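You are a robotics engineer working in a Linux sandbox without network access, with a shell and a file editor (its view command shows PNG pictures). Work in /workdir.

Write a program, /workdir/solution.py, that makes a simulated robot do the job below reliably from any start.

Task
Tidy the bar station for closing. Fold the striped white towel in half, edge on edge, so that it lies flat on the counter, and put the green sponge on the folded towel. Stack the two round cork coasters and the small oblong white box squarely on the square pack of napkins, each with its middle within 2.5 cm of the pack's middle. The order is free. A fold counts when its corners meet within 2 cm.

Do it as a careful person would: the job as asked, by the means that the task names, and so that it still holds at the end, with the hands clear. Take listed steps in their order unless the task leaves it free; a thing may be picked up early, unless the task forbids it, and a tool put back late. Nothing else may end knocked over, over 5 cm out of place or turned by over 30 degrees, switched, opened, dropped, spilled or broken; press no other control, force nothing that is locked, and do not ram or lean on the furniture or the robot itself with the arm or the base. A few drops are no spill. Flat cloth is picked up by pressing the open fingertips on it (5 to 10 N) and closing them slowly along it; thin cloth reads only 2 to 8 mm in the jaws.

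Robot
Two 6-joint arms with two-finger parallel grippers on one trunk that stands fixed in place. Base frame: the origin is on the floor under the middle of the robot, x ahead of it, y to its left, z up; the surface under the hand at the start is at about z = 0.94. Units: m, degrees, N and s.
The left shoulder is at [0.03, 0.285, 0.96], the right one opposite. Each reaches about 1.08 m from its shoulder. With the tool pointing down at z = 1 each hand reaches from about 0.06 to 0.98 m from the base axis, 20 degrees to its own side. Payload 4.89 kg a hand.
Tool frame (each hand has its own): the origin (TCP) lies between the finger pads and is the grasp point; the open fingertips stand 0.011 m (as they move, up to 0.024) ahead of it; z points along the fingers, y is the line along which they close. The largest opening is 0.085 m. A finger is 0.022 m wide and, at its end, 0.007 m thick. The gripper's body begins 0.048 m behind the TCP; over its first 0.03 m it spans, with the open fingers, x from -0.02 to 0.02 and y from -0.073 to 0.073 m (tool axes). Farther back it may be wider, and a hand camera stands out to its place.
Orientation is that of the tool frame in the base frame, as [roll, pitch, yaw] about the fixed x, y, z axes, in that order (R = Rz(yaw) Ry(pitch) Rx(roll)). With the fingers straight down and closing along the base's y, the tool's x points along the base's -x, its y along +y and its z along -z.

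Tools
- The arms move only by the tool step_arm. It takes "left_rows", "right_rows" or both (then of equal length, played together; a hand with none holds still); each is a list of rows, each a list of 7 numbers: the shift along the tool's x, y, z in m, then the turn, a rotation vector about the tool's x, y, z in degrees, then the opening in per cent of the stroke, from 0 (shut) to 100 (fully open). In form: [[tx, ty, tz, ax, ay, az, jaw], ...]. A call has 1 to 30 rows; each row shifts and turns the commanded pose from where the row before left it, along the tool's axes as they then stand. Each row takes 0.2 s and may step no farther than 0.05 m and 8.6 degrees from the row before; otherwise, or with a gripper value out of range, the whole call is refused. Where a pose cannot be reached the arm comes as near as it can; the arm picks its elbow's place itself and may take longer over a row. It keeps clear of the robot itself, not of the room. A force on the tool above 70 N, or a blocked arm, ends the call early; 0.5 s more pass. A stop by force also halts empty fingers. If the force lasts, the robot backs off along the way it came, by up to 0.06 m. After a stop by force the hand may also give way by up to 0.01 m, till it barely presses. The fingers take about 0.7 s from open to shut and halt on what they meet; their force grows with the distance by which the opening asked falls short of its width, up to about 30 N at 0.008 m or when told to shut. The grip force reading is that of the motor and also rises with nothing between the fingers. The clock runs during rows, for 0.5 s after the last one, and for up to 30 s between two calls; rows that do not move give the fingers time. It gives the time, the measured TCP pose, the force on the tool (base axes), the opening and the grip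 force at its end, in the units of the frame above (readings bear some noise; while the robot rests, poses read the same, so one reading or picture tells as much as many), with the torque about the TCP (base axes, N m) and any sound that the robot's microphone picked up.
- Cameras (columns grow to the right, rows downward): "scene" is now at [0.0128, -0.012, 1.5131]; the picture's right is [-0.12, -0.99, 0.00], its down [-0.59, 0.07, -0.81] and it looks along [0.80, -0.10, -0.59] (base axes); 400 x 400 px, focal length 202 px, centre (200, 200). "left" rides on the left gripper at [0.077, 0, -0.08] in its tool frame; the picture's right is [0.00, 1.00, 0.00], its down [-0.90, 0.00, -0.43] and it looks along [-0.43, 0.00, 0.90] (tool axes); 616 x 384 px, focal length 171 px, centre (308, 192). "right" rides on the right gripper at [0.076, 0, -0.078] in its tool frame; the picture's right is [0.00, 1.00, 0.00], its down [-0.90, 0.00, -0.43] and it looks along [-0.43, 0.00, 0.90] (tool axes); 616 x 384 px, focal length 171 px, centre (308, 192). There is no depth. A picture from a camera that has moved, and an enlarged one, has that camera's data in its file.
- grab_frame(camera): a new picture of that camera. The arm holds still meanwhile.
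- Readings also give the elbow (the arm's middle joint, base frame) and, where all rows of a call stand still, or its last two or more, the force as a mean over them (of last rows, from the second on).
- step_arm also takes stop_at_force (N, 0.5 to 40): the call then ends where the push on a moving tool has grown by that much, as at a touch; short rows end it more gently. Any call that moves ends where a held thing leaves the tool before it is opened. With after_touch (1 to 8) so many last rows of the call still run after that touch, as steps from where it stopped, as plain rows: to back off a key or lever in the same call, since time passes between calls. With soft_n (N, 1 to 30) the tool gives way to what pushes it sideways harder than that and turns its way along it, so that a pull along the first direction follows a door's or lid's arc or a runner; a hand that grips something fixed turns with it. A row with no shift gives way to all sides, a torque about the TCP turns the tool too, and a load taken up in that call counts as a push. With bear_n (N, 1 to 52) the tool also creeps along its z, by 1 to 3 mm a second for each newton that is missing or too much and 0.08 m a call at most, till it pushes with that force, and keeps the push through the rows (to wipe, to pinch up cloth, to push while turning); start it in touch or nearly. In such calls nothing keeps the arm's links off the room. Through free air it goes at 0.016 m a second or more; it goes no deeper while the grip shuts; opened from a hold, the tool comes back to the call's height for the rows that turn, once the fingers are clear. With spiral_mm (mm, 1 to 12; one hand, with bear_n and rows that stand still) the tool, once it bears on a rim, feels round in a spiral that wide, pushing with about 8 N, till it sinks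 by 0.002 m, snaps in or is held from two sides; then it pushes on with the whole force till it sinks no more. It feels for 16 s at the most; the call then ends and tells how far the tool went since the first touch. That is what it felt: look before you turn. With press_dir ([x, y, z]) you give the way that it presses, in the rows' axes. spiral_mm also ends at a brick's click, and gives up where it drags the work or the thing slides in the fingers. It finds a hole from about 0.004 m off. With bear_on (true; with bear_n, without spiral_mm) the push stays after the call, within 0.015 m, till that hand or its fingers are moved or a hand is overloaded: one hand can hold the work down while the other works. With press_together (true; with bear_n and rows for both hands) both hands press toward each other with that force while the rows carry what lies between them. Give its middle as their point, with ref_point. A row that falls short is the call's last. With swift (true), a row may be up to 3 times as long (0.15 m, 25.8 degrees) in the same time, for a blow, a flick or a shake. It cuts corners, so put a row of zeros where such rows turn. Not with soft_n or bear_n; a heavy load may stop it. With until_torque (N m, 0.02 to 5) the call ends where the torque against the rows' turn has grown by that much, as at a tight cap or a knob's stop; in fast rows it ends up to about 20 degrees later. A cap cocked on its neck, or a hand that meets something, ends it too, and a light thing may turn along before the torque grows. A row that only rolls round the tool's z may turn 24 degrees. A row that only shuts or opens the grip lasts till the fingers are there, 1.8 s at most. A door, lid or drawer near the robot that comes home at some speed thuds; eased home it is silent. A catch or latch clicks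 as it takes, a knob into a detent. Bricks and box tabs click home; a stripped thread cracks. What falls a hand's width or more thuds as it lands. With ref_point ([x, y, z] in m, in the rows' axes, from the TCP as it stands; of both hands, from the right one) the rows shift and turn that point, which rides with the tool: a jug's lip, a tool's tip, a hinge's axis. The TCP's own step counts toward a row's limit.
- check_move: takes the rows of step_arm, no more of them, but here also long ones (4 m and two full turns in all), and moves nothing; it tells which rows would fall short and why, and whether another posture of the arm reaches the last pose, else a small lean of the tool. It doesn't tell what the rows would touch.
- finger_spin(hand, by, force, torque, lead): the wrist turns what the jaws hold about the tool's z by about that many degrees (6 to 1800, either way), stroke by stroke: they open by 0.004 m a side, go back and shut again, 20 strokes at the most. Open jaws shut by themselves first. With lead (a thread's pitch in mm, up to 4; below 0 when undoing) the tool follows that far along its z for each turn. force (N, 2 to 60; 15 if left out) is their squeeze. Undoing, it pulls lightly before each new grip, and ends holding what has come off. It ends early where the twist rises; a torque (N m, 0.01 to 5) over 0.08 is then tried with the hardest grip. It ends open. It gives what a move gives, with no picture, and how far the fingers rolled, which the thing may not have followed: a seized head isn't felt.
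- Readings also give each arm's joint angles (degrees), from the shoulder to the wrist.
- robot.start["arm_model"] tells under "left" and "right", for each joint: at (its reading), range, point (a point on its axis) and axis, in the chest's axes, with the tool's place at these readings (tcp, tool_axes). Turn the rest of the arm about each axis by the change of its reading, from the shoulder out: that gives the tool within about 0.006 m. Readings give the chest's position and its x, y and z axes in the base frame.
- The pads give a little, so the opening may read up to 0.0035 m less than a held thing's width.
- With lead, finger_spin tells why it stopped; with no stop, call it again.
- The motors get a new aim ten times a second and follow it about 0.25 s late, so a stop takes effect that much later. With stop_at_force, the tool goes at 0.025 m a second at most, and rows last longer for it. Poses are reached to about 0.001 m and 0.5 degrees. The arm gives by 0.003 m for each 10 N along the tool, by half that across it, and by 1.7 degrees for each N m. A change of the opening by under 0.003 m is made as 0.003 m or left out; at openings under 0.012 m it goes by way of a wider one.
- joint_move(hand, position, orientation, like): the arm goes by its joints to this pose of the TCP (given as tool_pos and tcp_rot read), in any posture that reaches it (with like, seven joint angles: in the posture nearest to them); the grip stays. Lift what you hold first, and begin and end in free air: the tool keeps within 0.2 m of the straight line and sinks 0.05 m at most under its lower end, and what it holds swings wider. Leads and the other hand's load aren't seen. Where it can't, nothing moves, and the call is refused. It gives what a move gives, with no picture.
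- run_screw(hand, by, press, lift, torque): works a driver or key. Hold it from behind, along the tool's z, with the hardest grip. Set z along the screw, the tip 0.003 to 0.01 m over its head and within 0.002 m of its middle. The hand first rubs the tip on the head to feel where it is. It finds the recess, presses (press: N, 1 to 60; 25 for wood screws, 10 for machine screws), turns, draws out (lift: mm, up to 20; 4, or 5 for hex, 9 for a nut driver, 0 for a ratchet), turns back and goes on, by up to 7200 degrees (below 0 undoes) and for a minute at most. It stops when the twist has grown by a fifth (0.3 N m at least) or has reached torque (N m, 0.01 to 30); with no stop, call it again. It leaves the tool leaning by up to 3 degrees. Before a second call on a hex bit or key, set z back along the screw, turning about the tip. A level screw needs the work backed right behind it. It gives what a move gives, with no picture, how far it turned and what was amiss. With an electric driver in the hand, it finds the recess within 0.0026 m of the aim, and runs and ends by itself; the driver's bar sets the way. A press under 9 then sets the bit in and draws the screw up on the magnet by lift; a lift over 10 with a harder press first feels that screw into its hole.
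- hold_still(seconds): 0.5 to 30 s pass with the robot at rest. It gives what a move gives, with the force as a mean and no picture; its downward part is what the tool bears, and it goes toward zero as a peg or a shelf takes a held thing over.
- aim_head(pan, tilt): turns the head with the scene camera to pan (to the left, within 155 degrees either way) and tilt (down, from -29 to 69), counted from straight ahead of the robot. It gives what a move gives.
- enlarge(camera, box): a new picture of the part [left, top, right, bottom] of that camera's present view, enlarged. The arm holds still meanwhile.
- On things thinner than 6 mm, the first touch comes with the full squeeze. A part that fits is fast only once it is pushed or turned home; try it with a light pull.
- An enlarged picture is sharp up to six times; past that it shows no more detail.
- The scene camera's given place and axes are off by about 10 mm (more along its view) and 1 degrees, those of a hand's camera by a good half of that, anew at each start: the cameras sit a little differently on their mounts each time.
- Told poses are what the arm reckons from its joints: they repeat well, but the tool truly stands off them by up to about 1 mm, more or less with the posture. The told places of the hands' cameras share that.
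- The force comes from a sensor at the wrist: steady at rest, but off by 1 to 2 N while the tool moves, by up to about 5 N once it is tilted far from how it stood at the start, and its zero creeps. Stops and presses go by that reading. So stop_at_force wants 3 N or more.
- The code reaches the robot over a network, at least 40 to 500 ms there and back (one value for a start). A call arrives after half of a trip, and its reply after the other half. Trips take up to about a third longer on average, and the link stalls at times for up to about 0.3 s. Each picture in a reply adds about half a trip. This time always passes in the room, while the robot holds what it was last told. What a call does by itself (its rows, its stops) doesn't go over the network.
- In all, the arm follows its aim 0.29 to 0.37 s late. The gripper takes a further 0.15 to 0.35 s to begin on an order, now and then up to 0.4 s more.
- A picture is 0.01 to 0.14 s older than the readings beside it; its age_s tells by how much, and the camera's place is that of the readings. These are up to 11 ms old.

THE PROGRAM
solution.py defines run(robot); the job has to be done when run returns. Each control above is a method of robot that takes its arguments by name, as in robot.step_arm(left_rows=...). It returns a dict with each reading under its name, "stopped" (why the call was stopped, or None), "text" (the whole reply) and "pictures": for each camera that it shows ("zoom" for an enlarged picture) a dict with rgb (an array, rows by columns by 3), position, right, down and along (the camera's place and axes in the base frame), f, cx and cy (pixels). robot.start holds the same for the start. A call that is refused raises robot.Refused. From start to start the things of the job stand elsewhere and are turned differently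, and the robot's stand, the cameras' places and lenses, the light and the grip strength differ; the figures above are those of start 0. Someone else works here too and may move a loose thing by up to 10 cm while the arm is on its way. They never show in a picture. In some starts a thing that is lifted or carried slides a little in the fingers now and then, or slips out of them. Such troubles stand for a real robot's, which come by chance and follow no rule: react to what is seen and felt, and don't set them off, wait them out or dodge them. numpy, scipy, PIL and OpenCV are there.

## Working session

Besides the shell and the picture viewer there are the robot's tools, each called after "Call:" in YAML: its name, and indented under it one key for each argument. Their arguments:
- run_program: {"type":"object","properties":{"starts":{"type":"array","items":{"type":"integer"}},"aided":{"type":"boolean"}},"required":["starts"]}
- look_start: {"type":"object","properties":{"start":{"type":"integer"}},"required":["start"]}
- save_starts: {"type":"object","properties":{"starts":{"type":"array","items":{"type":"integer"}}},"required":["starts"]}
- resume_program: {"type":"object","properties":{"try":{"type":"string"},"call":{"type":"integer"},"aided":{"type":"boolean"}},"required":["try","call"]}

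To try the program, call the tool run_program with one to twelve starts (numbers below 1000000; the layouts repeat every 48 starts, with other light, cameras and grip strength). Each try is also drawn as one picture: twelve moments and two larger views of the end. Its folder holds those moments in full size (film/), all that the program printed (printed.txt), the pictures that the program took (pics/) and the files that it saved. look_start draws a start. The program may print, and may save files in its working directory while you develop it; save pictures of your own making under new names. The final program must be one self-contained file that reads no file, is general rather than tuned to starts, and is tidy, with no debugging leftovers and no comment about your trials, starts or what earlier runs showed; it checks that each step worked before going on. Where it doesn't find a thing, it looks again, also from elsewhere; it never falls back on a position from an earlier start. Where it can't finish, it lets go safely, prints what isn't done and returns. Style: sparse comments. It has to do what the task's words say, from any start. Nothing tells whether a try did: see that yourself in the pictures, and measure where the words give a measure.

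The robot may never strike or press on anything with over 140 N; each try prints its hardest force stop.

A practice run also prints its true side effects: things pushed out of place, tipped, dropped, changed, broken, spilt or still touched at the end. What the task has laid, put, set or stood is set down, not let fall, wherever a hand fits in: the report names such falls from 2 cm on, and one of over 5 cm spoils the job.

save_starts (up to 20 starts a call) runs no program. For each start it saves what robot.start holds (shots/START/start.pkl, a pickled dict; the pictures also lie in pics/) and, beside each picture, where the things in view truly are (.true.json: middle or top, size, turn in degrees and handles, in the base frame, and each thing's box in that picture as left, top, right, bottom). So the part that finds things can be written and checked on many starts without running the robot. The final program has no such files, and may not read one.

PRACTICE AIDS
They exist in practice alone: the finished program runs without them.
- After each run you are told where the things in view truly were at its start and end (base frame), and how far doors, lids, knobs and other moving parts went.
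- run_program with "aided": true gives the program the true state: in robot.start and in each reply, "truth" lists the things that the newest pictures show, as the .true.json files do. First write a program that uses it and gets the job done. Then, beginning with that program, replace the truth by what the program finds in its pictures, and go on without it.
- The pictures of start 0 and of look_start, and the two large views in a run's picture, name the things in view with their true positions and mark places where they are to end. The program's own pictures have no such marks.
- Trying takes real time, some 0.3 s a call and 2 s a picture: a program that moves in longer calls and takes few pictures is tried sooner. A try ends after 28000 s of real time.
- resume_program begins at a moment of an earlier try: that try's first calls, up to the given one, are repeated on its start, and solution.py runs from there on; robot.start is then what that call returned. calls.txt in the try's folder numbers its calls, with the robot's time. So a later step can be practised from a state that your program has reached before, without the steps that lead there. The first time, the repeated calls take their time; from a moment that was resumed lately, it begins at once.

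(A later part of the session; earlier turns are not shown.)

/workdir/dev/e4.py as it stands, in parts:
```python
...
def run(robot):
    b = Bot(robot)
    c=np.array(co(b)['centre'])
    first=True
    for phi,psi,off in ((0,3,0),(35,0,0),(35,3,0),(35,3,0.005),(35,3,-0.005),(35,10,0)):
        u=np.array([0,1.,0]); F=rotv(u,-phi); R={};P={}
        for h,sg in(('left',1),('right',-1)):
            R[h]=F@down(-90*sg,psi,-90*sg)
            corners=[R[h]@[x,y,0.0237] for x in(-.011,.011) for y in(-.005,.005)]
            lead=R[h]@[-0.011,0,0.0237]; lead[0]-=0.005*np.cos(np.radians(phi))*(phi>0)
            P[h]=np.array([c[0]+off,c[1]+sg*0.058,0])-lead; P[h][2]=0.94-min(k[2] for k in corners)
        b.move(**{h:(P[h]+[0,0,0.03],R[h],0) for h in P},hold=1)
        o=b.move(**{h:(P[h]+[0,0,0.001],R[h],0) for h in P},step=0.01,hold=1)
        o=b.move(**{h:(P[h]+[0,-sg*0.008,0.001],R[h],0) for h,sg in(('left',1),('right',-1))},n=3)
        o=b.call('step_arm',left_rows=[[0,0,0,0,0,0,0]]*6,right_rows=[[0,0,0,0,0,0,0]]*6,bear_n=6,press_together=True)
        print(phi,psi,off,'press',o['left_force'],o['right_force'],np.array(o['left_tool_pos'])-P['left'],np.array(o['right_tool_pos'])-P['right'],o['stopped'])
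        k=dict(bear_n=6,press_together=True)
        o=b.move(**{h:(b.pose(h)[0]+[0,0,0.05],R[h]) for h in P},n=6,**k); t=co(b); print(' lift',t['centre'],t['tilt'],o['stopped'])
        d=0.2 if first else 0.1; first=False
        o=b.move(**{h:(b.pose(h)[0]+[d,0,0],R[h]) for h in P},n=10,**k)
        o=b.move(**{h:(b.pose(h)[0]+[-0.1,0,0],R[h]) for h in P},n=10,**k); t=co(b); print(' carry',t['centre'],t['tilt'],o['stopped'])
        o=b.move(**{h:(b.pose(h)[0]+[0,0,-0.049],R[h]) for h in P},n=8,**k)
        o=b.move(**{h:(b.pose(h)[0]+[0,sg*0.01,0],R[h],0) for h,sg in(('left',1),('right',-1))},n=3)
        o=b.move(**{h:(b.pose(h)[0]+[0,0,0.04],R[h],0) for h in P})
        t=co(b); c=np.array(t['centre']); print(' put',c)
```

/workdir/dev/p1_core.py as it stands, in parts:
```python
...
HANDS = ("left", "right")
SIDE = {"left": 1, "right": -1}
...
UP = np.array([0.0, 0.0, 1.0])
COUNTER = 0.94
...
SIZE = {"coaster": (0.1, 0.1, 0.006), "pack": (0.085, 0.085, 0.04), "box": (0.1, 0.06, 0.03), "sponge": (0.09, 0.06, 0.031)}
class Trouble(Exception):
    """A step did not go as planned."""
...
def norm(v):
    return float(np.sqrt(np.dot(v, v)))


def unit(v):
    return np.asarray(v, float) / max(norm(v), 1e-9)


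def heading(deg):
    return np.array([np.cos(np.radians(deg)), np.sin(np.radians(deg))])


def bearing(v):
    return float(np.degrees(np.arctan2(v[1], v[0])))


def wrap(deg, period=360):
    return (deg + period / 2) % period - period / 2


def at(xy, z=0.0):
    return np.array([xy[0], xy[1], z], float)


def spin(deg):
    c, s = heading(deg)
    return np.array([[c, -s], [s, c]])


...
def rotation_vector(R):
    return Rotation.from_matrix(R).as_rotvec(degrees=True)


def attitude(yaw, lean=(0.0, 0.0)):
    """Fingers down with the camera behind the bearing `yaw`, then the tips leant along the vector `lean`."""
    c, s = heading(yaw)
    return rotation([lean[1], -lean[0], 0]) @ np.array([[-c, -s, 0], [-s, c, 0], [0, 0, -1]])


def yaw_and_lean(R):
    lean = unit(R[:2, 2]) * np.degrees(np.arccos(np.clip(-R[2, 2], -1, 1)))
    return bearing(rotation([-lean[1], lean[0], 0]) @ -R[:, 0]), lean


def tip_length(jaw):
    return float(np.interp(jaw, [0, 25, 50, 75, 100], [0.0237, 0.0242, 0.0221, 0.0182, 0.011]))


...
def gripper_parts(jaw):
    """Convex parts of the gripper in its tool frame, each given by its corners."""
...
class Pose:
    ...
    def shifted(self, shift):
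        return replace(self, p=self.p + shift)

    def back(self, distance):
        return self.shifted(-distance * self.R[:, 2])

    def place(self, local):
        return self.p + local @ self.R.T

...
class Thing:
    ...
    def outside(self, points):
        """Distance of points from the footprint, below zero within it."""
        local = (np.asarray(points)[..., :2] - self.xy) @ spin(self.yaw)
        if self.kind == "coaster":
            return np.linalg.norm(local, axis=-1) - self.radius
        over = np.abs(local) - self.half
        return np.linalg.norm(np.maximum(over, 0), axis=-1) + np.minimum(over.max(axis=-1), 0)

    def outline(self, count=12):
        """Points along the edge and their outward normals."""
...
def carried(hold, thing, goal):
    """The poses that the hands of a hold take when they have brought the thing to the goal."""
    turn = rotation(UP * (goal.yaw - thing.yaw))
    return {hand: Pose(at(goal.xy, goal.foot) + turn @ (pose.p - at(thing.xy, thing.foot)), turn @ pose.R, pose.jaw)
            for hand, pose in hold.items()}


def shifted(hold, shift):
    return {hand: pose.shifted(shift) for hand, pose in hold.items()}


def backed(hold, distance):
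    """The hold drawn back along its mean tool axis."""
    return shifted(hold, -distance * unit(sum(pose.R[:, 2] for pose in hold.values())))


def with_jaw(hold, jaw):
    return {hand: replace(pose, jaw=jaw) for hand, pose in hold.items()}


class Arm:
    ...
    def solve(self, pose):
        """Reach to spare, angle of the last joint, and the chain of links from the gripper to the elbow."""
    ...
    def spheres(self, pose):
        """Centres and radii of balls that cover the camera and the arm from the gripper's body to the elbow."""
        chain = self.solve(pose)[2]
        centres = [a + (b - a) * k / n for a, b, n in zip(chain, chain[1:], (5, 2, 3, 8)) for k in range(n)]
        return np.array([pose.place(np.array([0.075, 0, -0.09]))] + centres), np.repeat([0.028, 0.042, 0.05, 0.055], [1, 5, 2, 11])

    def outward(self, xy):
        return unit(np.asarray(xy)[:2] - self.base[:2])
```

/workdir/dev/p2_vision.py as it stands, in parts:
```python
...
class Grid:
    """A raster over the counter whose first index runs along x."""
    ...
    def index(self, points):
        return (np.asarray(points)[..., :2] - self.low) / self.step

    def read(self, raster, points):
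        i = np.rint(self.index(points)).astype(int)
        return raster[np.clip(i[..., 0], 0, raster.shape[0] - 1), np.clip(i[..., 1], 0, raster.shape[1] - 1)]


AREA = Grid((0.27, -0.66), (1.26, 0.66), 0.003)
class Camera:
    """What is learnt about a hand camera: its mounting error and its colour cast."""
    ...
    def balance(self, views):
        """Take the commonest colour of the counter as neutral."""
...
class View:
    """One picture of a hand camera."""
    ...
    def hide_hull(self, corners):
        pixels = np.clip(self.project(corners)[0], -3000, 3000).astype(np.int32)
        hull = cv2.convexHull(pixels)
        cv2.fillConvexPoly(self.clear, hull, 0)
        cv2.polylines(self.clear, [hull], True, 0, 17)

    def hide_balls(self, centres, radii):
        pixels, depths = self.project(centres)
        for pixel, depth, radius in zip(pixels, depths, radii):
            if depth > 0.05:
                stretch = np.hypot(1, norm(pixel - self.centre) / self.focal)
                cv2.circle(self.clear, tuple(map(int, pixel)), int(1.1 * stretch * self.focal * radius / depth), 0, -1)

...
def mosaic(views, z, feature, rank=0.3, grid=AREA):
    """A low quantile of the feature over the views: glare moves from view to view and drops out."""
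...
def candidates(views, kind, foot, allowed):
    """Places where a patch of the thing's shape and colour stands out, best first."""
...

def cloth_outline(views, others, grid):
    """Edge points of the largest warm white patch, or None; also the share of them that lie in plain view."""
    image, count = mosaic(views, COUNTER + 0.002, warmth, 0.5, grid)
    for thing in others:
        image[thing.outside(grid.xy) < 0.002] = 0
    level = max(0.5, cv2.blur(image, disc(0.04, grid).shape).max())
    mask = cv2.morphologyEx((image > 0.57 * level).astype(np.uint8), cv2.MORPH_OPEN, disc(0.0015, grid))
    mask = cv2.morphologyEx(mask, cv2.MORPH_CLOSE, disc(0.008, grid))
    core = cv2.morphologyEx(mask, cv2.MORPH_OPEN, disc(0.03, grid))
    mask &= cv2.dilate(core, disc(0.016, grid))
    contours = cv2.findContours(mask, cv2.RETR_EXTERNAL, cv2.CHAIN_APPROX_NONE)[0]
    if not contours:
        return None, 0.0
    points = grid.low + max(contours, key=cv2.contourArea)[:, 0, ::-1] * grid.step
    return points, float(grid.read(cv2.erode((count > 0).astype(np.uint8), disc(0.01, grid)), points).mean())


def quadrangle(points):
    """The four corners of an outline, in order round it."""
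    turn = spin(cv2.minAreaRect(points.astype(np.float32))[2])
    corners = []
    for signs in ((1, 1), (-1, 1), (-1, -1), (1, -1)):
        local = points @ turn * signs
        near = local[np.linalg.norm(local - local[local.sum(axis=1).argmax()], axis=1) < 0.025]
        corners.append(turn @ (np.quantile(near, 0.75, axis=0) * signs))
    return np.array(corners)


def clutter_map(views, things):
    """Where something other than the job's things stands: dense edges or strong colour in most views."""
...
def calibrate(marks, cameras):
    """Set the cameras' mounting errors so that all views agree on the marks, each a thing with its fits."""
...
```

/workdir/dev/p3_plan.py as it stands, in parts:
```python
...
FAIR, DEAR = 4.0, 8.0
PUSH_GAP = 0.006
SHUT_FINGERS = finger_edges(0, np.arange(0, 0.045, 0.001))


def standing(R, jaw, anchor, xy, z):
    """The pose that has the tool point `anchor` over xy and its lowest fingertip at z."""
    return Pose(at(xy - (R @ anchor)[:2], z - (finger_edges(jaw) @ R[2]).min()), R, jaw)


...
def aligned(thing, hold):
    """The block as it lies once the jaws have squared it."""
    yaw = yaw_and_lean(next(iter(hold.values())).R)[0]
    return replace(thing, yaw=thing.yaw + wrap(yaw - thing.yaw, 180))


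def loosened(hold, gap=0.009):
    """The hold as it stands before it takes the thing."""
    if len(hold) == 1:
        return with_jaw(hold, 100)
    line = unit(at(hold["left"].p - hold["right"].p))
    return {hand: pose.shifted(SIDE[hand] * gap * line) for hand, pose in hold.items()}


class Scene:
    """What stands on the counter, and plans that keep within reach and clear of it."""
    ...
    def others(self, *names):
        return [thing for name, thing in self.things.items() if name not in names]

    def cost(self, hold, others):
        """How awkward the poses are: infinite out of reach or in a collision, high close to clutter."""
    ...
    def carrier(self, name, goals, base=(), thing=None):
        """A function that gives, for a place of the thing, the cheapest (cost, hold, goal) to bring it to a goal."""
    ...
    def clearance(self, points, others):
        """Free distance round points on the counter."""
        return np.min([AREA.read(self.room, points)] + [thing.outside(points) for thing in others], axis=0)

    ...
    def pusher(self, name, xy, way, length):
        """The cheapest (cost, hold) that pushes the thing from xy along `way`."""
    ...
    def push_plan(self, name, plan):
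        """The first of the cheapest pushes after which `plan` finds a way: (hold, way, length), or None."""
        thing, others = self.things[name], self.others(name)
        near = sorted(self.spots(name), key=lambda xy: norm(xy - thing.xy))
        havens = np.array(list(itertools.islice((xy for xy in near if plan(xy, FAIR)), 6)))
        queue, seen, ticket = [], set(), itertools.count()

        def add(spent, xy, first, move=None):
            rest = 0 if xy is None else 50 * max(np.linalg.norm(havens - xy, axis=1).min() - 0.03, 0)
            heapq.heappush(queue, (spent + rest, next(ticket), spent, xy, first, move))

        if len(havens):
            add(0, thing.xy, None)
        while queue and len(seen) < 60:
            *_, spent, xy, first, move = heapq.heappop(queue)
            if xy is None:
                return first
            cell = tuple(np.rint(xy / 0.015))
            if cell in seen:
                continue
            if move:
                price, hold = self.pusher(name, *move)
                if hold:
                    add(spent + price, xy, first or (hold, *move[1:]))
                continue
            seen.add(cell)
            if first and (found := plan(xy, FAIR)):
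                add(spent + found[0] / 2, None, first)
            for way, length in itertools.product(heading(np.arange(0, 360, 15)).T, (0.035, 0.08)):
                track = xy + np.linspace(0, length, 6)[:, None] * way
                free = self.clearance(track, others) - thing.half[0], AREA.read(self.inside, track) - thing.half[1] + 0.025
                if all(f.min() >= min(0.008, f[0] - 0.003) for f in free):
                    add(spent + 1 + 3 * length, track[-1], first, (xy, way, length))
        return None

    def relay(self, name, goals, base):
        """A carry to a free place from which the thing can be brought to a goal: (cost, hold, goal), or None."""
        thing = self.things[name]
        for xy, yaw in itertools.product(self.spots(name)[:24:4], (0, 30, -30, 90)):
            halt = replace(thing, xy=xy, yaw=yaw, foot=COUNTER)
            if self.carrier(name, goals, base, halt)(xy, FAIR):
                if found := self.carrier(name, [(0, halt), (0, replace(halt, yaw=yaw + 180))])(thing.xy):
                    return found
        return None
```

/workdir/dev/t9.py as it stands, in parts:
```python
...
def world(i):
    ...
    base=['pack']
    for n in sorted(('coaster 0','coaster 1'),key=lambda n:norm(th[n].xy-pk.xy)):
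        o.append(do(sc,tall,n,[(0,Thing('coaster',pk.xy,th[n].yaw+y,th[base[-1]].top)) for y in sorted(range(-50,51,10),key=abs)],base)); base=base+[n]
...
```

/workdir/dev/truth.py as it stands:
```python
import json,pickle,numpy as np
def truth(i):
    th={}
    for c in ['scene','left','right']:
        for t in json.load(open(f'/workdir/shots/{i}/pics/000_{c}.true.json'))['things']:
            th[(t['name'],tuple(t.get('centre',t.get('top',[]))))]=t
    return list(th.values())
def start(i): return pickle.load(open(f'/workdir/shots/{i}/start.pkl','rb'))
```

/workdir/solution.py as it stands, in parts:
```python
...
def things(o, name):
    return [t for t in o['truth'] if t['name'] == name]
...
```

```bash
cd /workdir/dev; cat > t10.py <<'E'
from t9 import *
for i in (0,39):
    sc,tall=world(i); th=sc.things; pk=th['pack']; tw=th['towel']; th['towel']=replace(tw,xy=tw.xy-[0.07,0],size=(0.145,0.3,0.008))
    n='coaster 1'; t=th[n]; th['coaster 0']=replace(th['coaster 0'],xy=pk.xy,foot=pk.top)
    plan=sc.carrier(n,[(0,Thing('coaster',pk.xy,t.yaw+y,0.986)) for y in sorted(range(-50,51,10),key=abs)],['pack','coaster 0'])
    def p2(xy,l):
        r=plan(xy,l); print(xy.round(2),r and round(r[0],1),end='; '); return r
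    print(sc.push_plan(n,p2))
E
python3 t10.py | cut -c1-2500
```

```text
[1.05 0.33] None; [1.05 0.3 ] None; [1.02 0.33] None; [1.02 0.3 ] None; [1.05 0.27] None; [1.08 0.27] None; [0.99 0.33] None; [1.02 0.27] None; [0.99 0.3 ] None; [0.99 0.27] None; [1.05 0.24] None; [1.08 0.24] None; [1.02 0.24] None; [0.96 0.3 ] None; [0.99 0.24] None; [0.96 0.27] None; [1.05 0.21] None; [1.08 0.21] None; [1.02 0.21] None; [0.96 0.24] None; [0.99 0.21] None; [1.05 0.18] None; [1.08 0.18] None; [0.96 0.21] None; [1.02 0.18] None; [0.93 0.24] None; [0.99 0.18] None; [0.93 0.21] 3.6; [0.96 0.18] None; [1.05 0.15] None; [1.08 0.15] None; [1.02 0.15] None; [0.99 0.15] None; [0.93 0.18] 1.0; [0.9  0.21] 1.3; [0.96 0.15] 1.0; [1.05 0.12] None; [1.08 0.12] None; [1.02 0.12] None; [0.9  0.18] 0.9; [0.93 0.15] 0.8; [1.   0.27] None; [0.96 0.2 ] None; [0.93 0.23] None; [0.94 0.21] None; [0.98 0.19] None; [0.97 0.25] None; [1.01 0.26] None; [0.95 0.22] None; [0.94 0.24] None; [0.99 0.18] None; [0.99 0.29] None; [0.97 0.21] None; [0.97 0.25] None; [0.99 0.21] None; [1.   0.19] None; [0.98 0.17] None; [0.97 0.17] None; [0.94 0.17] 1.0; [0.93 0.18] 1.1; [0.96 0.26] None; [0.9  0.21] 1.2; [0.92 0.19] 1.2; [0.99 0.16] None; [0.91 0.2 ] 1.2; [0.92 0.21] 1.9; [0.91 0.23] None; [0.94 0.18] 1.1; [0.9  0.22] 3.1; [0.96 0.12] 0.8; [0.87 0.17] 0.7; [0.96 0.26] None; [0.89 0.16] 0.7; [0.94 0.12] 0.8; [0.98 0.24] None; [0.99 0.15] None; [0.92 0.13] 0.7; [0.91 0.21] 1.3; [0.95 0.22] None; [0.9  0.15] 0.7; [0.91 0.15] 0.8; [1.01 0.18] None; [0.88 0.18] 0.7; [0.93 0.15] 0.8; [0.97 0.18] None; [0.94 0.13] 0.8; [0.88 0.2 ] 1.0; [0.88 0.22] 2.0; [0.98 0.15] None; [0.93 0.14] 0.8; [0.98 0.12] 1.0; [0.97 0.18] None; [0.9  0.17] 0.8; [0.94 0.19] 1.9; [0.92 0.16] 0.9; [0.97 0.13] 0.9; [0.96 0.24] None; [0.94 0.24] None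; [0.99 0.13] None; [1.03 0.25] None; None
[1.05 0.33] None; [1.08 0.33] None; [1.05 0.3 ] None; [1.08 0.3 ] None; [1.02 0.33] None; [1.02 0.3 ] None; [1.05 0.27] None; [1.02 0.27] None; [0.99 0.3 ] None; [1.05 0.24] None; [0.99 0.27] None; [1.02 0.24] None; [0.96 0.3 ] None; [0.99 0.24] None; [0.96 0.27] None; [1.05 0.21] None; [1.02 0.21] None; [0.96 0.24] None; [0.99 0.21] None; [1.05 0.18] None; [1.02 0.18] None; [0.96 0.21] None; [0.93 0.24] None; [0.99 0.18] None; [0.93 0.21] 3.6; [1.05 0.15] None; [0.96 0.18] None; [1.02 0.15] None; [0.99 0.15] None; [0.93 0.18] 1.4; [0.9  0.21] 1.3; [0.96 0.15] 1.3; [1.05 0.12] None; [1.02 0.12] None; [0.9  0.18] 0.9; [0.99 0.12] 1.4; [1.   0.27] None; [0.95 0.21] None; [0.93 0.23] None; [0.96 0.2 ] None; [1.02 0.26] None; [0.95 0.22] None; [0.94 0.24] None; [0.98 0.19] None; [0.98 0.19] None; [1.   0.18] None; [0.99 0.29] None; [0.97 0.21] None; [0.97 0.25] None; [1.04 0.25] None; [0.96 0.23] None; [0.96 0.25] None; [1.02 0.17] None; [0.98 0.25] None; [1.   0.19] None; [0.99 0.24] None; [1.02 0.18] None; [0.96 0.21] None; [1.01 0.14] None; [0.99 0.25] None; [0.98 0.15] None; [0.99 0.15] None; [0.92 0.24] None; [0.92 0.23] None; [0.94 0.18] 1.5; [0.96 0.16] 1.4; [0.98 0.17] None; [0.98 0.1 ] 1.0; [0.95 0.2 ] None; [0.93 0.19] 1.4; [0.95 0.23] None; [1.04 0.17] None; [1.  0.1] 1.2; [0.95 0.17] 1.5; [0.92 0.19] 1.2; [1.02 0.12] None; [0.96 0.12] 1.1; [0.93 0.24] None; [0.93 0.21] 3.6; [0.93 0.19] 1.6; [1.02 0.14] None; [0.92 0.21] 1.7; [0.89 0.16] 0.8; [0.88 0.18] 0.7; [1.   0.11] None; [0.98 0.16] None; [0.87 0.2 ] 0.9; [0.9  0.23] None; [0.89 0.19] 0.9; [0.89 0.16] 0.8; [0.92 0.16] 1.3; [0.96 0.18] None; [1.   0.15] None; [0.97 0.14] 1.4; [0.9  0.21] 1.3; None
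```

```bash
cd /workdir/dev; python3 - <<'E'
s=open('p3_plan.py').read()
old=s[s.index('        queue, seen, ticket = [], set()'):s.index('    def relay(')]
new='''        queue, seen, ticket = [], set(), itertools.count()

        def add(spent, xy, first, move=None):
            rest = 45 * np.linalg.norm(havens - xy, axis=1).min()
            heapq.heappush(queue, (spent + rest, next(ticket), spent, xy, first, move))

        if len(havens):
            add(0, thing.xy, None)
        while queue and len(seen) < 60:
            *_, spent, xy, first, move = heapq.heappop(queue)
            cell = tuple(np.rint(xy / 0.015))
            if cell in seen:
                continue
            if move:
                price, hold = self.pusher(name, *move)
                if hold:
                    add(spent + price, xy, first or (hold, *move[1:]))
                continue
            seen.add(cell)
            if first and plan(xy, FAIR):
                return first
            for way, length in itertools.product(heading(np.arange(0, 360, 15)).T, (0.035, 0.06, 0.09)):
                track = xy + np.linspace(0, length, 6)[:, None] * way
                free = self.clearance(track, others) - thing.half[0], AREA.read(self.inside, track) - thing.half[1] + 0.025
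                if all(f.min() >= min(0.008, f[0] - 0.003) for f in free):
                    add(spent + 1, track[-1], first, (xy, way, length))
        return None

'''
s=s.replace(old,new).replace("if plan(xy, FAIR)), 6)))","if plan(xy, FAIR / 2)), 6)))")
s+='''
    def raised(self, hold, thing, others):
        """The hold lifted just so far that the hands and the thing in them pass over what stands near."""
        balls = [self.arms[hand].spheres(pose) for hand, pose in hold.items()]
        rim = thing.outline(3)[0]
        points = np.vstack([np.column_stack([rim, np.full(len(rim), thing.foot)])]
                           + [pose.place(np.vstack(gripper_parts(pose.jaw))) for pose in hold.values()]
                           + [centres - UP * radii[:, None] for centres, radii in balls])
        ridges = [(other.top + 0.016, other.outside(points)) for other in others]
        ridges.append((COUNTER + 0.05, AREA.read(self.room, points)))
        lift = max((top - 0.5 * np.maximum(distance - 0.03, 0) - points[:, 2]).max() for top, distance in ridges)
        return shifted(hold, UP * max(lift, COUNTER + 0.025 - thing.foot))

    def pinch_plan(self, corners):
        """Poses that pinch the towel at both ends of its middle line, and the direction across that line."""
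        options = []
        for k in range(4):
            a, b, c, d = np.roll(corners, k, axis=0)
            ends = {"left": (a + b) / 2, "right": (c + d) / 2}
            line = unit(ends["left"] - ends["right"])
            if line[1] < 0.5:
                continue
            across, hold = spin(-90) @ line, {}
            for hand in HANDS:
                xy = ends[hand] - SIDE[hand] * PINCH_INSET * line + PINCH_BIAS * across
                tries = []
                for skew, lean in itertools.product(range(0, 61, 10), range(0, 41, 5)):
                    yaw = bearing(-SIDE[hand] * line) + SIDE[hand] * skew
                    pose = standing(attitude(yaw, lean * heading(yaw)), PINCH_JAW, np.array([0, 0, 0.022]), xy, COUNTER)
                    tries.append((skew / 40 + lean / 40 + self.cost({hand: pose}, self.others("towel")), pose))
                hold[hand] = min(tries, key=lambda option: option[0])[1]
            options.append((self.cost(hold, self.others("towel")) + 2 * abs(line[0]), hold, across))
        price, hold, across = min(options, key=lambda option: option[0])
        if not np.isfinite(price):
            raise Trouble("the towel is out of reach")
        return hold, across
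'''
s=s.replace("PUSH_GAP = 0.006\n","PUSH_GAP = 0.006\nPINCH_JAW, PINCH_INSET, PINCH_BIAS = 55, 0.03, 0.0\n")
open('p3_plan.py','w').write(s)

s=open('p2_vision.py').read()
s=s.replace('''def cloth_outline(views, others, grid):
    """Edge points of the largest warm white patch, or None; also the share of them that lie in plain view."""
    image, count = mosaic(views, COUNTER + 0.002, warmth, 0.5, grid)
''','''def cloth_outline(views, others, expected=None):
    """Edge points of the largest warm white patch, or None. What no view shows is taken to be as expected."""
    grid = Grid(AREA.low, AREA.xy[-1, -1], 0.002)
    image, count = mosaic(views, COUNTER + 0.002, warmth, 0.5, grid)
''')
s=s.replace('''    mask = cv2.morphologyEx((image > 0.57 * level)''','''    if expected:
        image[(count == 0) & (expected.outside(grid.xy) < 0)] = level
    mask = cv2.morphologyEx((image > 0.57 * level)''')
old=s[s.index('    if not contours:'):s.index('def quadrangle')]
s=s.replace(old,'''    return grid.low + max(contours, key=cv2.contourArea)[:, 0, ::-1] * grid.step if contours else None


''')
open('p2_vision.py','w').write(s)
E
cat > p4_rig.py <<'E'


# ---------------------------------------------------------------- motion

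class Rig:
    """The robot, moved by poses in the base frame. A hold is a dict of poses by hand."""

    def __init__(self, robot):
        self.robot, self.state = robot, robot.start
        self.arms = {hand: Arm(robot.start, hand) for hand in HANDS}
        self.cameras = {hand: Camera() for hand in HANDS}
        self.jaw = dict.fromkeys(HANDS, 100.0)

    def pose(self, hand):
        R = Rotation.from_euler("xyz", self.state[hand + "_tcp_rot"], degrees=True).as_matrix()
        return Pose(np.array(self.state[hand + "_tool_pos"]), R, self.jaw[hand])

    def now(self, hands=HANDS):
        return {hand: self.pose(hand) for hand in hands}

    def width(self, hand):
        return self.state[hand + "_grip_width"]

    def support(self, hands):
        return sum(self.state[hand + "_force"][2] for hand in hands)

    def within(self, hold):
        """The hold, drawn toward the robot as far as the reach demands."""
        for hand in list(hold) * 4:
            lack = 0.004 - self.arms[hand].solve(hold[hand])[0]
            if lack > 0:
                hold = shifted(hold, -at(lack * self.arms[hand].outward(hold[hand].p)))
        return hold

    def between(self, hand, a, b):
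        """A function for the poses from a to b, and the angle turned; the last joint never passes its stop."""
        (yaw, lean), (yaw_b, lean_b) = yaw_and_lean(a.R), yaw_and_lean(b.R)
        roll = self.arms[hand].solve(b)[1] - self.arms[hand].solve(a)[1]
        turn = roll + wrap(yaw_b - yaw - roll)

        def pose(t):
            return Pose(a.p + t * (b.p - a.p), attitude(yaw + t * turn, lean + t * (lean_b - lean)), a.jaw + t * (b.jaw - a.jaw))

        return pose, abs(turn) + norm(lean_b - lean)

    def path(self, *holds, step=0.036, least=1):
        path, last = [], self.now(holds[0])
        for hold in holds:
            legs = {hand: self.between(hand, last[hand], hold[hand]) for hand in hold}
            count = int(np.ceil(max(least, *(max(norm(hold[h].p - last[h].p) / step, legs[h][1] / 8) for h in hold))))
            path += [{hand: legs[hand][0](k / count) for hand in hold} for k in range(1, count + 1)]
            last = hold
        return path

    def play(self, path, **options):
        """Run through the holds, one a row; gives why the robot stopped early, or None."""
        rows = {}
        for hand in path[0]:
            poses = [self.pose(hand)] + [hold[hand] for hold in path]
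            rows[hand] = np.array([[*(a.R.T @ (b.p - a.p)), *rotation_vector(a.R.T @ b.R), np.clip(b.jaw, 0, 100)]
                                   for a, b in zip(poses, poses[1:])]).tolist()
        for k in range(0, len(path), 30):
            try:
                self.state = self.robot.step_arm(**{hand + "_rows": rows[hand][k:k + 30] for hand in rows}, **options)
            except self.robot.Refused as refusal:
                raise Trouble(f"a move was refused: {refusal}")
            self.jaw.update({hand: rows[hand][k:k + 30][-1][6] for hand in rows})
            if self.state["stopped"]:
                return self.state["stopped"]
        return None

    def miss(self, hold):
        return max(norm(self.pose(hand).p - pose.p) for hand, pose in hold.items())

    def follow(self, path, **options):
        stopped = self.play(path + path[-1:], **options)
        if stopped or self.miss(path[-1]) > 0.012:
            raise Trouble(f"a move fell short: {stopped or 'the pose was not reached'}")

    def move(self, *holds, step=0.036, least=1, **options):
        self.follow(self.path(*holds, step=step, least=least), **options)

    def feel(self, hold, force=4):
        """Go slowly until something is touched; gives the distance left."""
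        self.play(self.path(hold, step=0.004), stop_at_force=force)
        return self.miss(hold)

    def grip(self, hands, jaw, rows=4):
        self.play([with_jaw(self.now(hands), jaw)] * rows)

    def travel(self, hold):
        """Go through free air, above all that stands on the counter; a hand that is not named parks."""
        idle = {hand: self.parked(hand) for hand in HANDS if hand not in hold}
        idle = {hand: pose for hand, pose in idle.items() if self.miss({hand: pose}) > 0.02}
        hold = {hand: self.within({hand: pose})[hand] for hand, pose in {**hold, **idle}.items()}
        stages = [hold]
        if self.miss(hold) > 0.05 or any(self.between(h, self.pose(h), hold[h])[1] > 15 for h in hold):
            stages[:0] = [{hand: pose.shifted(UP * max(0, AIRY - pose.lowest)) for hand, pose in end.items()}
                          for end in (self.now(hold), hold)]
        path = [{hand: self.within({hand: pose})[hand] for hand, pose in stage.items()} for stage in self.path(*stages)]
        if idle and len(idle) < len(hold) and min(map(self.apart, path)) < 0.03:
            self.travel({**self.now(), **idle})
            return self.travel({hand: pose for hand, pose in hold.items() if hand not in idle})
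        self.follow(path)

    def apart(self, hold):
        (a, ra), (b, rb) = (self.arms[hand].spheres(hold[hand]) for hand in HANDS)
        return (np.linalg.norm(a[:, None] - b, axis=-1) - ra[:, None] - rb).min()

    def parked(self, hand):
        return Pose(np.array([0.36, SIDE[hand] * 0.4, 1.2]), attitude(0))

    def view(self, hand, picture, load=None):
        view, pose = View(picture, self.cameras[hand]), self.pose(hand)
        for part in gripper_parts(min(100, 100 * self.width(hand) / STROKE)):
            view.hide_hull(pose.place(part))
        view.hide_balls(*self.arms[OTHER[hand]].spheres(self.pose(OTHER[hand])))
        if load:
            view.hide_hull(np.array([at(xy, z) for xy in load.outline()[0] for z in (load.foot, load.top)]))
        return view

    def look(self, hands=HANDS, load=None):
        return [self.view(hand, self.robot.grab_frame(camera=hand)["pictures"][hand], load) for hand in hands]
E
timeout 550 python3 t9.py 0 10 23 24 25 34 39 44 45; python3 -c "
from truth import *
s=start(0); print(s.keys()); print(s['pictures'].keys())"
```

```text
0 0.5 r-6/12 | push(l45/48 -135 9) 0.9 l-91/41 | push(l135/44 -135 9) push(l-30/25 -120 9) 1.8 l-81/41 | 0.0 l0/0 3s
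10 0.4 r-20/12 | 0.6 l-81/21 | push(l-30/33 -120 9) push(l-15/15 -105 9) push(l-45/25 -135 6) 0.9 l-71/41 | 0.0 l0/0 3s
23 0.4 l-10/22 | 0.7 l-91/31 | push(r60/33 150 9) push(r45/15 135 9) push(r60/15 150 6) 0.7 l-91/31 | 1.0 l45/37 2s
24 0.4 r22/12 | push(l-0/33 -90 9) 1.1 l-91/41 | push(l-30/33 -120 9) push(l-15/15 -105 9) push(l-15/15 -105 6) 0.9 l-81/36 | 0.0 l0/0 4s
25 0.3 r35/12 | push(l-30/25 -120 9) push(l15/15 -75 4) 1.4 l-61/36 | push(l60/44 -120 9) 0.9 l-91/41 | 0.1 l0/0 4s
34 0.4 r-45/12 | push(l-15/15 -105 9) 1.0 l-71/41 | push(l-15/39 -105 4) 0.9 l-91/41 | 0.1 l0/0 1s
39 0.3 r34/12 | 0.8 l-81/41 | push(l135/44 -135 9) push(l-45/33 -135 9) 2.1 l-71/41 | 0.0 l0/0 3s
44 0.3 r95/0 | push(l-45/25 -135 6) 1.0 l-71/36 | push(l-30/39 -120 9) push(l-45/25 -135 9) 3.0 l-61/41 | 0.0 l0/0 3s
45 push(l45/39 -135 4) 1.9 l105/43 | 1.0 l-130/9 | 0.4 l-90/9 | 0.1 l-0/12 5s
dict_keys(['stopped', 'text', 'time', 'left_tool_pos', 'left_tcp_rot', 'left_force', 'left_wrist_torque', 'left_grip_width', 'left_grasp_force', 'left_joint angles', 'left_elbow', 'right_tool_pos', 'right_tcp_rot', 'right_force', 'right_wrist_torque', 'right_grip_width', 'right_grasp_force', 'right_joint angles', 'right_elbow', 'chest position', 'chest axes', 'head pan, tilt', 'pictures', 'arm_model'])
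dict_keys(['scene', 'right', 'left'])
```

```bash
cd /workdir/dev; python3 - <<'E'
s=open('p4_rig.py').read()
s=s.replace('''class Rig:''','''AIRY = COUNTER + 0.135


class Rig:''',1)
open('p4_rig.py','w').write(s)
E
cat > p5_job.py <<'E'


# ---------------------------------------------------------------- the job

NAMES = {"first coaster": "coaster", "second coaster": "coaster", "pack": "pack", "box": "box", "sponge": "sponge"}
# Stations of the left hand as (place, yaw, forward lean); the right hand mirrors them.
SWEEPS = ((((0.5, 0.22, 1.22), 0, 0), ((0.62, 0.24, 1.2), -90, 0), ((0.81, 0.2, 1.14), -60, 22), ((0.75, 0.24, 1.18), 0, 12),
           ((0.62, 0.17, 1.18), 75, 0)),
          (((0.48, 0.32, 1.2), -45, 0), ((0.7, 0.14, 1.14), -20, 5), ((0.9, 0.26, 1.12), -90, 30), ((0.86, 0.14, 1.12), -80, 28)))
SEEN = 0.46
HOVER = 0.125
SQUEEZE = {"bear_n": 6, "press_together": True}
# The towel's way down as (draw toward the robot, height of the fingertips).
LAY = ((0, 0.15), (0.01, 0.126), (0.06, 0.066), (0.125, 0.016), (0.145, 0.012))
LAY_LEAN = 35


class Job:
    def __init__(self, robot):
        self.rig = Rig(robot)
        self.scene, self.things = None, {}
        self.corners, self.open_corners = None, None
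        self.stack = ["pack"]

    # ------------------------------------------------------------ looking

    def sweep(self, stations):
        views = []
        for (x, y, z), yaw, lean in stations:
            self.rig.travel({hand: Pose(np.array([x, SIDE[hand] * y, z]), attitude(SIDE[hand] * yaw, (lean, 0))) for hand in HANDS})
            views += self.rig.look()
        return views

    def see_towel(self, views, expected=None):
        outline = cloth_outline(views, [t for t in self.things.values() if t.kind != "towel" and t.kind != "sponge"], expected)
        if outline is None:
            raise Trouble("the towel is not to be seen")
        centre, size, yaw = cv2.minAreaRect(outline.astype(np.float32))
        self.things["towel"] = Thing("towel", np.array(centre), yaw, size=(*size, 0.006))
        self.corners = quadrangle(outline)

    def identify(self, views, reach, least):
        """Name the best supported finds that do not overlap; gives them with their single fits."""
        self.things.clear()
        self.see_towel(views)
        allowed = self.things["towel"].outside(AREA.xy) > 0.015
        finds = [refine(views, guess, reach) for kind in SIZE for guess in candidates(views, kind, COUNTER, allowed)]
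        marks = []
        for thing, support, fits in sorted(finds, key=lambda find: -find[1]):
            names = [name for name, kind in NAMES.items() if kind == thing.kind and name not in self.things]
            if names and support > least and all(other.outside(thing.xy) > 0.02 for other, _ in marks):
                self.things[names[0]] = thing
                marks.append((thing, fits))
        return marks

    def survey(self):
        if self.scene:
            return
        cameras, views = list(self.rig.cameras.values()), []
        for stations in SWEEPS:
            views += self.sweep(stations)
            for camera in cameras:
                camera.balance([view for view in views if view.camera is camera])
            marks = self.identify(views, 0.018, 0.42)
            calibrate(marks, cameras)
            calibrate([(thing, refine(views, thing, 0.014)[2]) for thing, _ in marks], cameras)
            if len(self.identify(views, 0.009, SEEN)) == len(NAMES):
                self.see_towel(views)
                self.scene = Scene(self.rig.arms, self.things, clutter_map(views, self.things.values()))
                return
        raise Trouble("not found: " + ", ".join(name for name in NAMES if name not in self.things))

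    def spot(self, name, views, radius=0.13, feet=None):
        """Update the thing's place from these views; tells whether they show it."""
        thing = self.things[name]
        finds = [refine(views, thing, 0.012)[:2]]
        for foot in feet or (thing.foot,):
            allowed = np.linalg.norm(AREA.xy - thing.xy, axis=-1) < radius
            for other in self.scene.others(name):
                if other.top > foot + 0.002 and (other.kind, thing.kind) != ("towel", "sponge"):
                    allowed &= other.outside(AREA.xy) > 0.015
            finds += [refine(views, guess, 0.008)[:2] for guess in candidates(views, thing.kind, foot, allowed)[:3]]
        found, support = max(finds, key=lambda find: find[1] - 0.5 * min(norm(find[0].xy - thing.xy), 0.1))
        if support < SEEN:
            return False
        found = refine(views, found, 0.004)[0]
        self.things[name] = replace(found, yaw=thing.yaw + wrap(found.yaw - thing.yaw, 90 if thing.kind == "pack" else 180))
        return True

    def overlook(self, xy):
        """Views of a place from both hands, well above it."""
        hold = {}
        for hand in HANDS:
            place = at(np.clip(xy, (0.42, -0.3), (1.0, 0.3)) + (0, SIDE[hand] * 0.13), 1.17)
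            lean = np.interp(norm(place[:2] - self.rig.arms[hand].base[:2]), (0.7, 0.95), (0, 35))
            hold[hand] = Pose(place, attitude(-90 * SIDE[hand], (lean, 0)))
        self.rig.travel(self.rig.within(hold))
        return self.rig.look()

    def find(self, name, hands=()):
        """Look for the thing from where the hands are, then from above, then all over the counter."""
        thing = self.things[name]
        if hands and self.spot(name, self.rig.look(hands)):
            return
        views = self.overlook(thing.xy)
        if self.spot(name, views, 0.2, {thing.foot, COUNTER}):
            return
        for stations in SWEEPS:
            views += self.sweep(stations)
            if self.spot(name, views, 2, {thing.foot, COUNTER}):
                return
        raise Trouble(f"the {name} is not to be found")

    # ------------------------------------------------------------ the towel

    def fold(self):
        if self.open_corners is not None:
            return
        for _ in range(3):
            before = self.corners
            self.rig.travel(backed(self.scene.pinch_plan(before)[0], HOVER))
            self.see_towel(self.rig.look(), self.things["towel"])
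            if np.linalg.norm(before[:, None] - self.corners, axis=-1).min(axis=1).max() < 0.012:
                break
            self.see_towel(self.overlook(self.things["towel"].xy))
        hold, across = self.scene.pinch_plan(self.corners)
        self.pinch(hold)
        self.open_corners = self.corners
        self.lay(hold, across)
        self.see_towel(self.overlook(self.things["towel"].xy))

    def pinch(self, hold):
        rig = self.rig
        rig.move(backed(hold, 0.05), shifted(hold, 0.02 * UP), step=0.02)
        for hand, pose in hold.items():
            if rig.feel({hand: pose.shifted(-0.004 * UP)}) > 0.012:
                raise Trouble("something lies on the towel")
        rig.play([rig.now()] * 3, bear_n=7)
        rig.play(rig.path(with_jaw(rig.now(), 0), least=7) + [with_jaw(rig.now(), 0)], bear_n=7)

    def lay(self, pinch, across):
        """Lift the towel by its middle line till it hangs double, and draw it down toward the robot."""
        rig, line = self.rig, spin(90) @ across
        tip = np.array([0, 0, tip_length(0)])
        for ahead in (0.07, 0.035, 0):
            way = [{hand: standing(attitude(bearing(-SIDE[hand] * line), LAY_LEAN * across), 0, tip,
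                                   pose.place(tip)[:2] + (ahead - draw) * across, COUNTER + height)
                    for hand, pose in pinch.items()} for draw, height in LAY]
            if np.isfinite(self.scene.cost(way[0], ())):
                break
        rig.follow([rig.within(hold) for hold in rig.path(shifted(rig.now(), 0.03 * UP), way[0], step=0.015)])
        rig.move(*way[1:], step=0.015)
        rig.grip(HANDS, 30)
        rig.move(backed(rig.now(), 0.06), step=0.015)

    # ------------------------------------------------------------ carrying and pushing

    def bring(self, name, goals, base):
        """Take the thing to one of the goals, by pushes or by a halt on the way where the reach demands it."""
        for _ in range(14):
            thing = self.things[name]
            plan = self.scene.carrier(name, goals(), base)
            carry = direct = plan(thing.xy, FAIR)
            if not carry and thing.kind != "coaster":
                carry = self.scene.relay(name, goals(), base)
            push = None if carry else self.scene.push_plan(name, plan)
            if not carry and not push and not (carry := (direct := plan(thing.xy))):
                raise Trouble(f"there is no way to take the {name}")
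            hold = shifted(push[0], -PUSH_GAP * at(push[1])) if push else carry[1]
            self.rig.travel(backed(hold if push else loosened(hold), HOVER))
            self.find(name, list(hold))
            seen = self.things[name]
            hold, moved = carried(hold, thing, seen), norm(seen.xy - thing.xy)
            if moved > 0.015 or abs(seen.yaw - thing.yaw) > 10 or self.rig.miss(backed(hold, HOVER)) > 0.06:
                continue
            if moved > 0.003 and not np.isfinite(self.scene.cost(hold if push else loosened(hold), ())):
                continue
            if push:
                self.push(name, hold, *push[1:])
            else:
                self.carry(name, hold, carry[2], base if direct else ())
                if direct:
                    return
        raise Trouble(f"the {name} would not come to its place")

    def descend(self, hold):
        self.rig.move(backed(hold, 0.05), step=0.025)
        if self.rig.feel(hold) > 0.003:
            raise Trouble("the fingers met something on their way down")

    def push(self, name, hold, way, length):
        self.descend(hold)
        end = shifted(hold, at((length + PUSH_GAP) * way))
        self.rig.play(self.rig.path(end, step=0.005), stop_at_force=12)
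        self.things[name] = replace(self.things[name], xy=self.things[name].xy + (length - self.rig.miss(end)) * way)
        self.rig.move(self.rig.within(shifted(self.rig.now(hold), at(-0.003 * way))), least=2)
        self.rig.move(self.rig.within(backed(self.rig.now(hold), HOVER)), step=0.025)
        self.find(name, list(hold))

    def take(self, name, hold):
        """Close on the thing; gives it as it now lies in the hold."""
        rig, thing = self.rig, self.things[name]
        self.descend(loosened(hold))
        if thing.kind == "coaster":
            rig.move(hold, least=3)
            rig.play([rig.now()] * 6, **SQUEEZE)
            return thing
        hand, = hold
        rig.grip(hold, hold[hand].jaw - (10 if thing.kind == "box" else 0), 6)
        return aligned(thing, hold)

    def check_hold(self, name, hold):
        rig = self.rig
        if len(hold) == 2:
            held = abs(norm(rig.pose("left").p - rig.pose("right").p) - norm(hold["left"].p - hold["right"].p)) < 0.006
        else:
            hand, = hold
            held = self.things[name].kind == "sponge" or abs(rig.width(hand) - SIZE["box"][1]) < 0.005
        if not held:
            raise Trouble(f"the {name} is not in the fingers")

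    def ferry(self, name, hold, thing, goal):
        """Move the held thing, low over what stands between, to just above the goal."""
        rig, start = self.rig, self.things[name]
        count = int(max(norm(goal.xy - start.xy) / 0.02, abs(goal.yaw - start.yaw) / 7, 1))
        stages = [replace(thing, xy=start.xy + t * (goal.xy - start.xy), yaw=start.yaw + t * (goal.yaw - start.yaw))
                  for t in np.linspace(0, 1, count + 1)]
        holds = [rig.within(self.scene.raised(carried(hold, thing, stage), stage, self.scene.others(name))) for stage in stages]
        holds = [{hand: replace(pose, jaw=rig.jaw[hand]) for hand, pose in stage.items()} for stage in holds]
        self.things[name] = replace(goal, foot=COUNTER)
        rig.follow(rig.path(*holds, step=0.03), **(SQUEEZE if len(hold) == 2 else {}))
        self.check_hold(name, hold)

    def carry(self, name, hold, goal, base):
        rig = self.rig
        thing = self.things[name] = self.take(name, hold)
        self.check_hold(name, hold)
        self.ferry(name, hold, thing, goal)
        end = {hand: replace(pose, jaw=rig.jaw[hand]) for hand, pose in carried(hold, thing, goal).items()}
        if len(hold) == 2:
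            rig.move(shifted(end, 0.006 * UP), end, step=0.005, **SQUEEZE)
            rig.move(loosened(rig.now()), least=3)
        else:
            rig.move(shifted(end, 0.012 * UP), step=0.01)
            rig.feel(shifted(end, -0.004 * UP), 3)
            rig.grip(hold, 100)
        self.things[name] = goal
        rig.move(backed(rig.now(hold), 0.03), rig.within(backed(rig.now(hold), HOVER)), step=0.02)
        self.find(name, list(hold))

    # ------------------------------------------------------------ the sponge and the stack

    def lay_sponge(self):
        def goals():
            towel = self.things["towel"]
            yaw = towel.yaw + 90 * (towel.size[1] > towel.size[0])
            return [(abs(wrap(turn, 180)) / 200, Thing("sponge", towel.xy, yaw + turn, COUNTER + 0.005)) for turn in range(-180, 180, 15)]

        for _ in range(3):
            if self.things["towel"].outside(self.things["sponge"].xy) < -0.05:
                return
            self.bring("sponge", goals, ["towel"])
        raise Trouble("the sponge does not lie on the towel")

    def pile(self):
        for _ in range(8):
            left = [name for name in NAMES if name != "sponge" and name not in self.stack]
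            if not left:
                return
            name = min(left, key=lambda n: (n == "box", norm(self.things[n].xy - self.things["pack"].xy)))

            def goals():
                pack, foot = self.things["pack"], self.things[self.stack[-1]].top
                if name == "box":
                    return [((skew / 12) ** 2, Thing("box", pack.xy, pack.yaw + side + skew, foot))
                            for skew in (0, 8, -8, 16, -16) for side in (0, 90, 180, 270)]
                return [(0, Thing("coaster", pack.xy, self.things[name].yaw + turn, foot)) for turn in sorted(range(-50, 51, 10), key=abs)]

            if self.stack == ["pack"]:
                self.find("pack")
            self.bring(name, goals, self.stack)
            if self.things[name].foot > COUNTER and norm(self.things[name].xy - self.things["pack"].xy) < 0.015:
                self.stack.append(name)
        raise Trouble("the stack is not complete")

    def let_go(self):
        rig = self.rig
        rig.grip(HANDS, 100)
        rig.play(rig.path({hand: rig.within({hand: pose.back(0.1 * (pose.lowest < AIRY))})[hand] for hand, pose in rig.now().items()}, step=0.02))


def run(robot):
    job = Job(robot)
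    for step in (job.survey, job.fold, job.lay_sponge, job.pile):
        for _ in range(3):
            try:
                step()
                break
            except Trouble as trouble:
                print(trouble)
                job.let_go()
    job.rig.travel({})
E
cat > dbg.py <<'E'


# ======== debug harness
import pickle, time
np.set_printoptions(precision=4, suppress=True, linewidth=200)
_LOG = open("log.txt", "w"); _PICS = []; _TRUTH = {}
_TN = {'coaster': 'coaster', 'napkin pack': 'pack', 'cocktail pick box': 'box', 'sponge': 'sponge', 'bar towel': 'towel'}
def L(*a):
    print(*a, file=_LOG, flush=True)
def _fmt(v):
    return np.array2string(np.asarray(v, float), precision=3, separator=',', suppress_small=True).replace(' ', '')
class _Bot:
    def __init__(s, r): s.r = r; s.start = r.start; s.Refused = r.Refused; s.n = 0; s.st = r.start
    def __getattr__(s, name):
        def call(**k):
            t = time.time(); o = getattr(s.r, name)(**k); s.n += 1
            if 'left_tool_pos' in o: s.st = o
            if name == 'grab_frame':
                for x in o.get('truth') or []:
                    if x['name'] in _TN: _TRUTH.setdefault((s.n, _TN[x['name']]), []).append(x)
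                _PICS.append(dict(n=s.n, hand=k['camera'], pic={a: b for a, b in o['pictures'][k['camera']].items() if a != 'rgb'}, state={a: b for a, b in s.st.items() if a not in ('pictures', 'text', 'arm_model', 'truth')}))
            elif name == 'step_arm':
                hs = [h for h in HANDS if h + '_rows' in k]
                L(f"  #{s.n} t={o['time']:.0f} {time.time()-t:.0f}s n={len(k[hs[0]+'_rows'])}", *[f"{a}={b}" for a, b in k.items() if 'rows' not in a],
                  *[f"{h[0]}{_fmt(o[h+'_tool_pos'])} F{_fmt(o[h+'_force'])} w{o[h+'_grip_width']*1000:.1f} g{o[h+'_grasp_force']:.0f}" for h in hs], ('STOP ' + o['stopped'][:150]) if o['stopped'] else '')
            return o
        return call
def _last(kind):
    ks = [k for k in _TRUTH if k[1] == kind]
    return _TRUTH[max(ks)] if ks else []
def _wrap(cls, name, after=None):
    f = getattr(cls, name)
    def g(self, *a, **k):
        L(name, *[x for x in a if isinstance(x, str)])
        try: r = f(self, *a, **k)
        except Trouble as t:
            L('  TROUBLE in', name, t); raise
        if after: after(self, r, *a)
        return r
    setattr(cls, name, g)
def _spot(self, r, name, *a):
    t = self.things[name]; T = _last(t.kind)
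    e = min(T, key=lambda x: norm(np.array(x['centre'][:2]) - t.xy)) if T else None
    L(f"  -> {r} {_fmt(t.xy)} yaw {t.yaw:.0f} foot {t.foot:.3f}", f"true {e['centre']} tilt {e.get('tilt')} err {norm(np.array(e['centre'][:2]) - t.xy)*1000:.1f}" if e else '')
def _towel(self, r, *a):
    T = _last('towel')
    L('  -> corners', _fmt(self.corners).replace('\n', ''), *([T[0]['own_corners'], T[0]['top_z']] if T else []))
for _n in ('survey', 'fold', 'pinch', 'lay', 'bring', 'push', 'take', 'ferry', 'carry', 'find', 'let_go', 'lay_sponge', 'pile'):
    if hasattr(Job, _n): _wrap(Job, _n)
_wrap(Job, 'spot', _spot); _wrap(Job, 'see_towel', _towel)
_refine = refine
def refine(views, thing, reach=0.014, *a):
    r = _refine(views, thing, reach, *a)
    if len(views) < 5: L(f"     refine {thing.kind} {_fmt(r[0].xy)} r{reach} {r[1]:.2f} n{len(r[2])}")
    return r
_run = run
def run(robot):
    try: _run(_Bot(robot))
    finally: pickle.dump(_PICS, open('pics.pkl', 'wb'))
E
cat > build.sh <<'E'
#!/bin/bash
cd /workdir/dev; cat p1_core.py p2_vision.py p3_plan.py p4_rig.py p5_job.py "$@" > ../solution.py; python3 -m py_compile ../solution.py && wc -l ../solution.py
E
chmod +x build.sh; ./build.sh dbg.py
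```

```text
1216 ../solution.py
```

Call:
run_program:
  starts: [1]
  aided: true

```text
start 1: the program ran to its end; ended at 421 s after 312 calls; force stops 0; side effects: none; picture: runs/011_start1/film.png
truly, at the start (base frame, m): bar towel middle [0.594, 0.232, 0.941], its own corners [[0.739, 0.074, 0.941], [0.742, 0.375, 0.941], [0.458, 0.383, 0.941], [0.456, 0.082, 0.943]], 100% lying open; mixing counter top [0.81, -0.6, 0.94], turned 90.0 degrees; coaster middle [0.489, -0.07, 0.943], turned 16.0 degrees; napkin pack middle [0.867, -0.147, 0.96], turned 131.0 degrees; coaster middle [0.568, -0.216, 0.943], turned -56.0 degrees; cocktail pick box middle [0.833, 0.128, 0.955], turned 90.0 degrees; sponge middle [0.952, 0.298, 0.956]; rinser plate middle [0.745, -0.288, 0.963], slid to -0.0 (shut 0.0, open 0.006)
truly, at the end (base frame, m): bar towel middle [0.57, 0.231, 0.942], its own corners [[0.64, 0.073, 0.943], [0.646, 0.374, 0.943], [0.638, 0.381, 0.941], [0.632, 0.079, 0.941]], 52% lying open; mixing counter top [0.81, -0.6, 0.94], turned 90.0 degrees; coaster middle [0.489, -0.07, 0.943], turned 16.0 degrees; napkin pack middle [0.867, -0.147, 0.96], turned 131.0 degrees; coaster middle [0.568, -0.216, 0.943], turned -56.0 degrees; cocktail pick box middle [0.833, 0.128, 0.955], turned 90.0 degrees; sponge middle [0.574, 0.233, 0.958]; ice block middle [0.69, -0.508, 1.01], turned 85.0 degrees; cutting board middle [0.629, -0.584, 0.96], turned 92.0 degrees
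truly, parts that move: rinser plate slides from 0 (shut) to 6 (open) mm: -0 at the start, -0 to -0 on the way, -0 at the end
the second coaster would not come to its place
the second coaster would not come to its place
the second coaster would not come to its place
```

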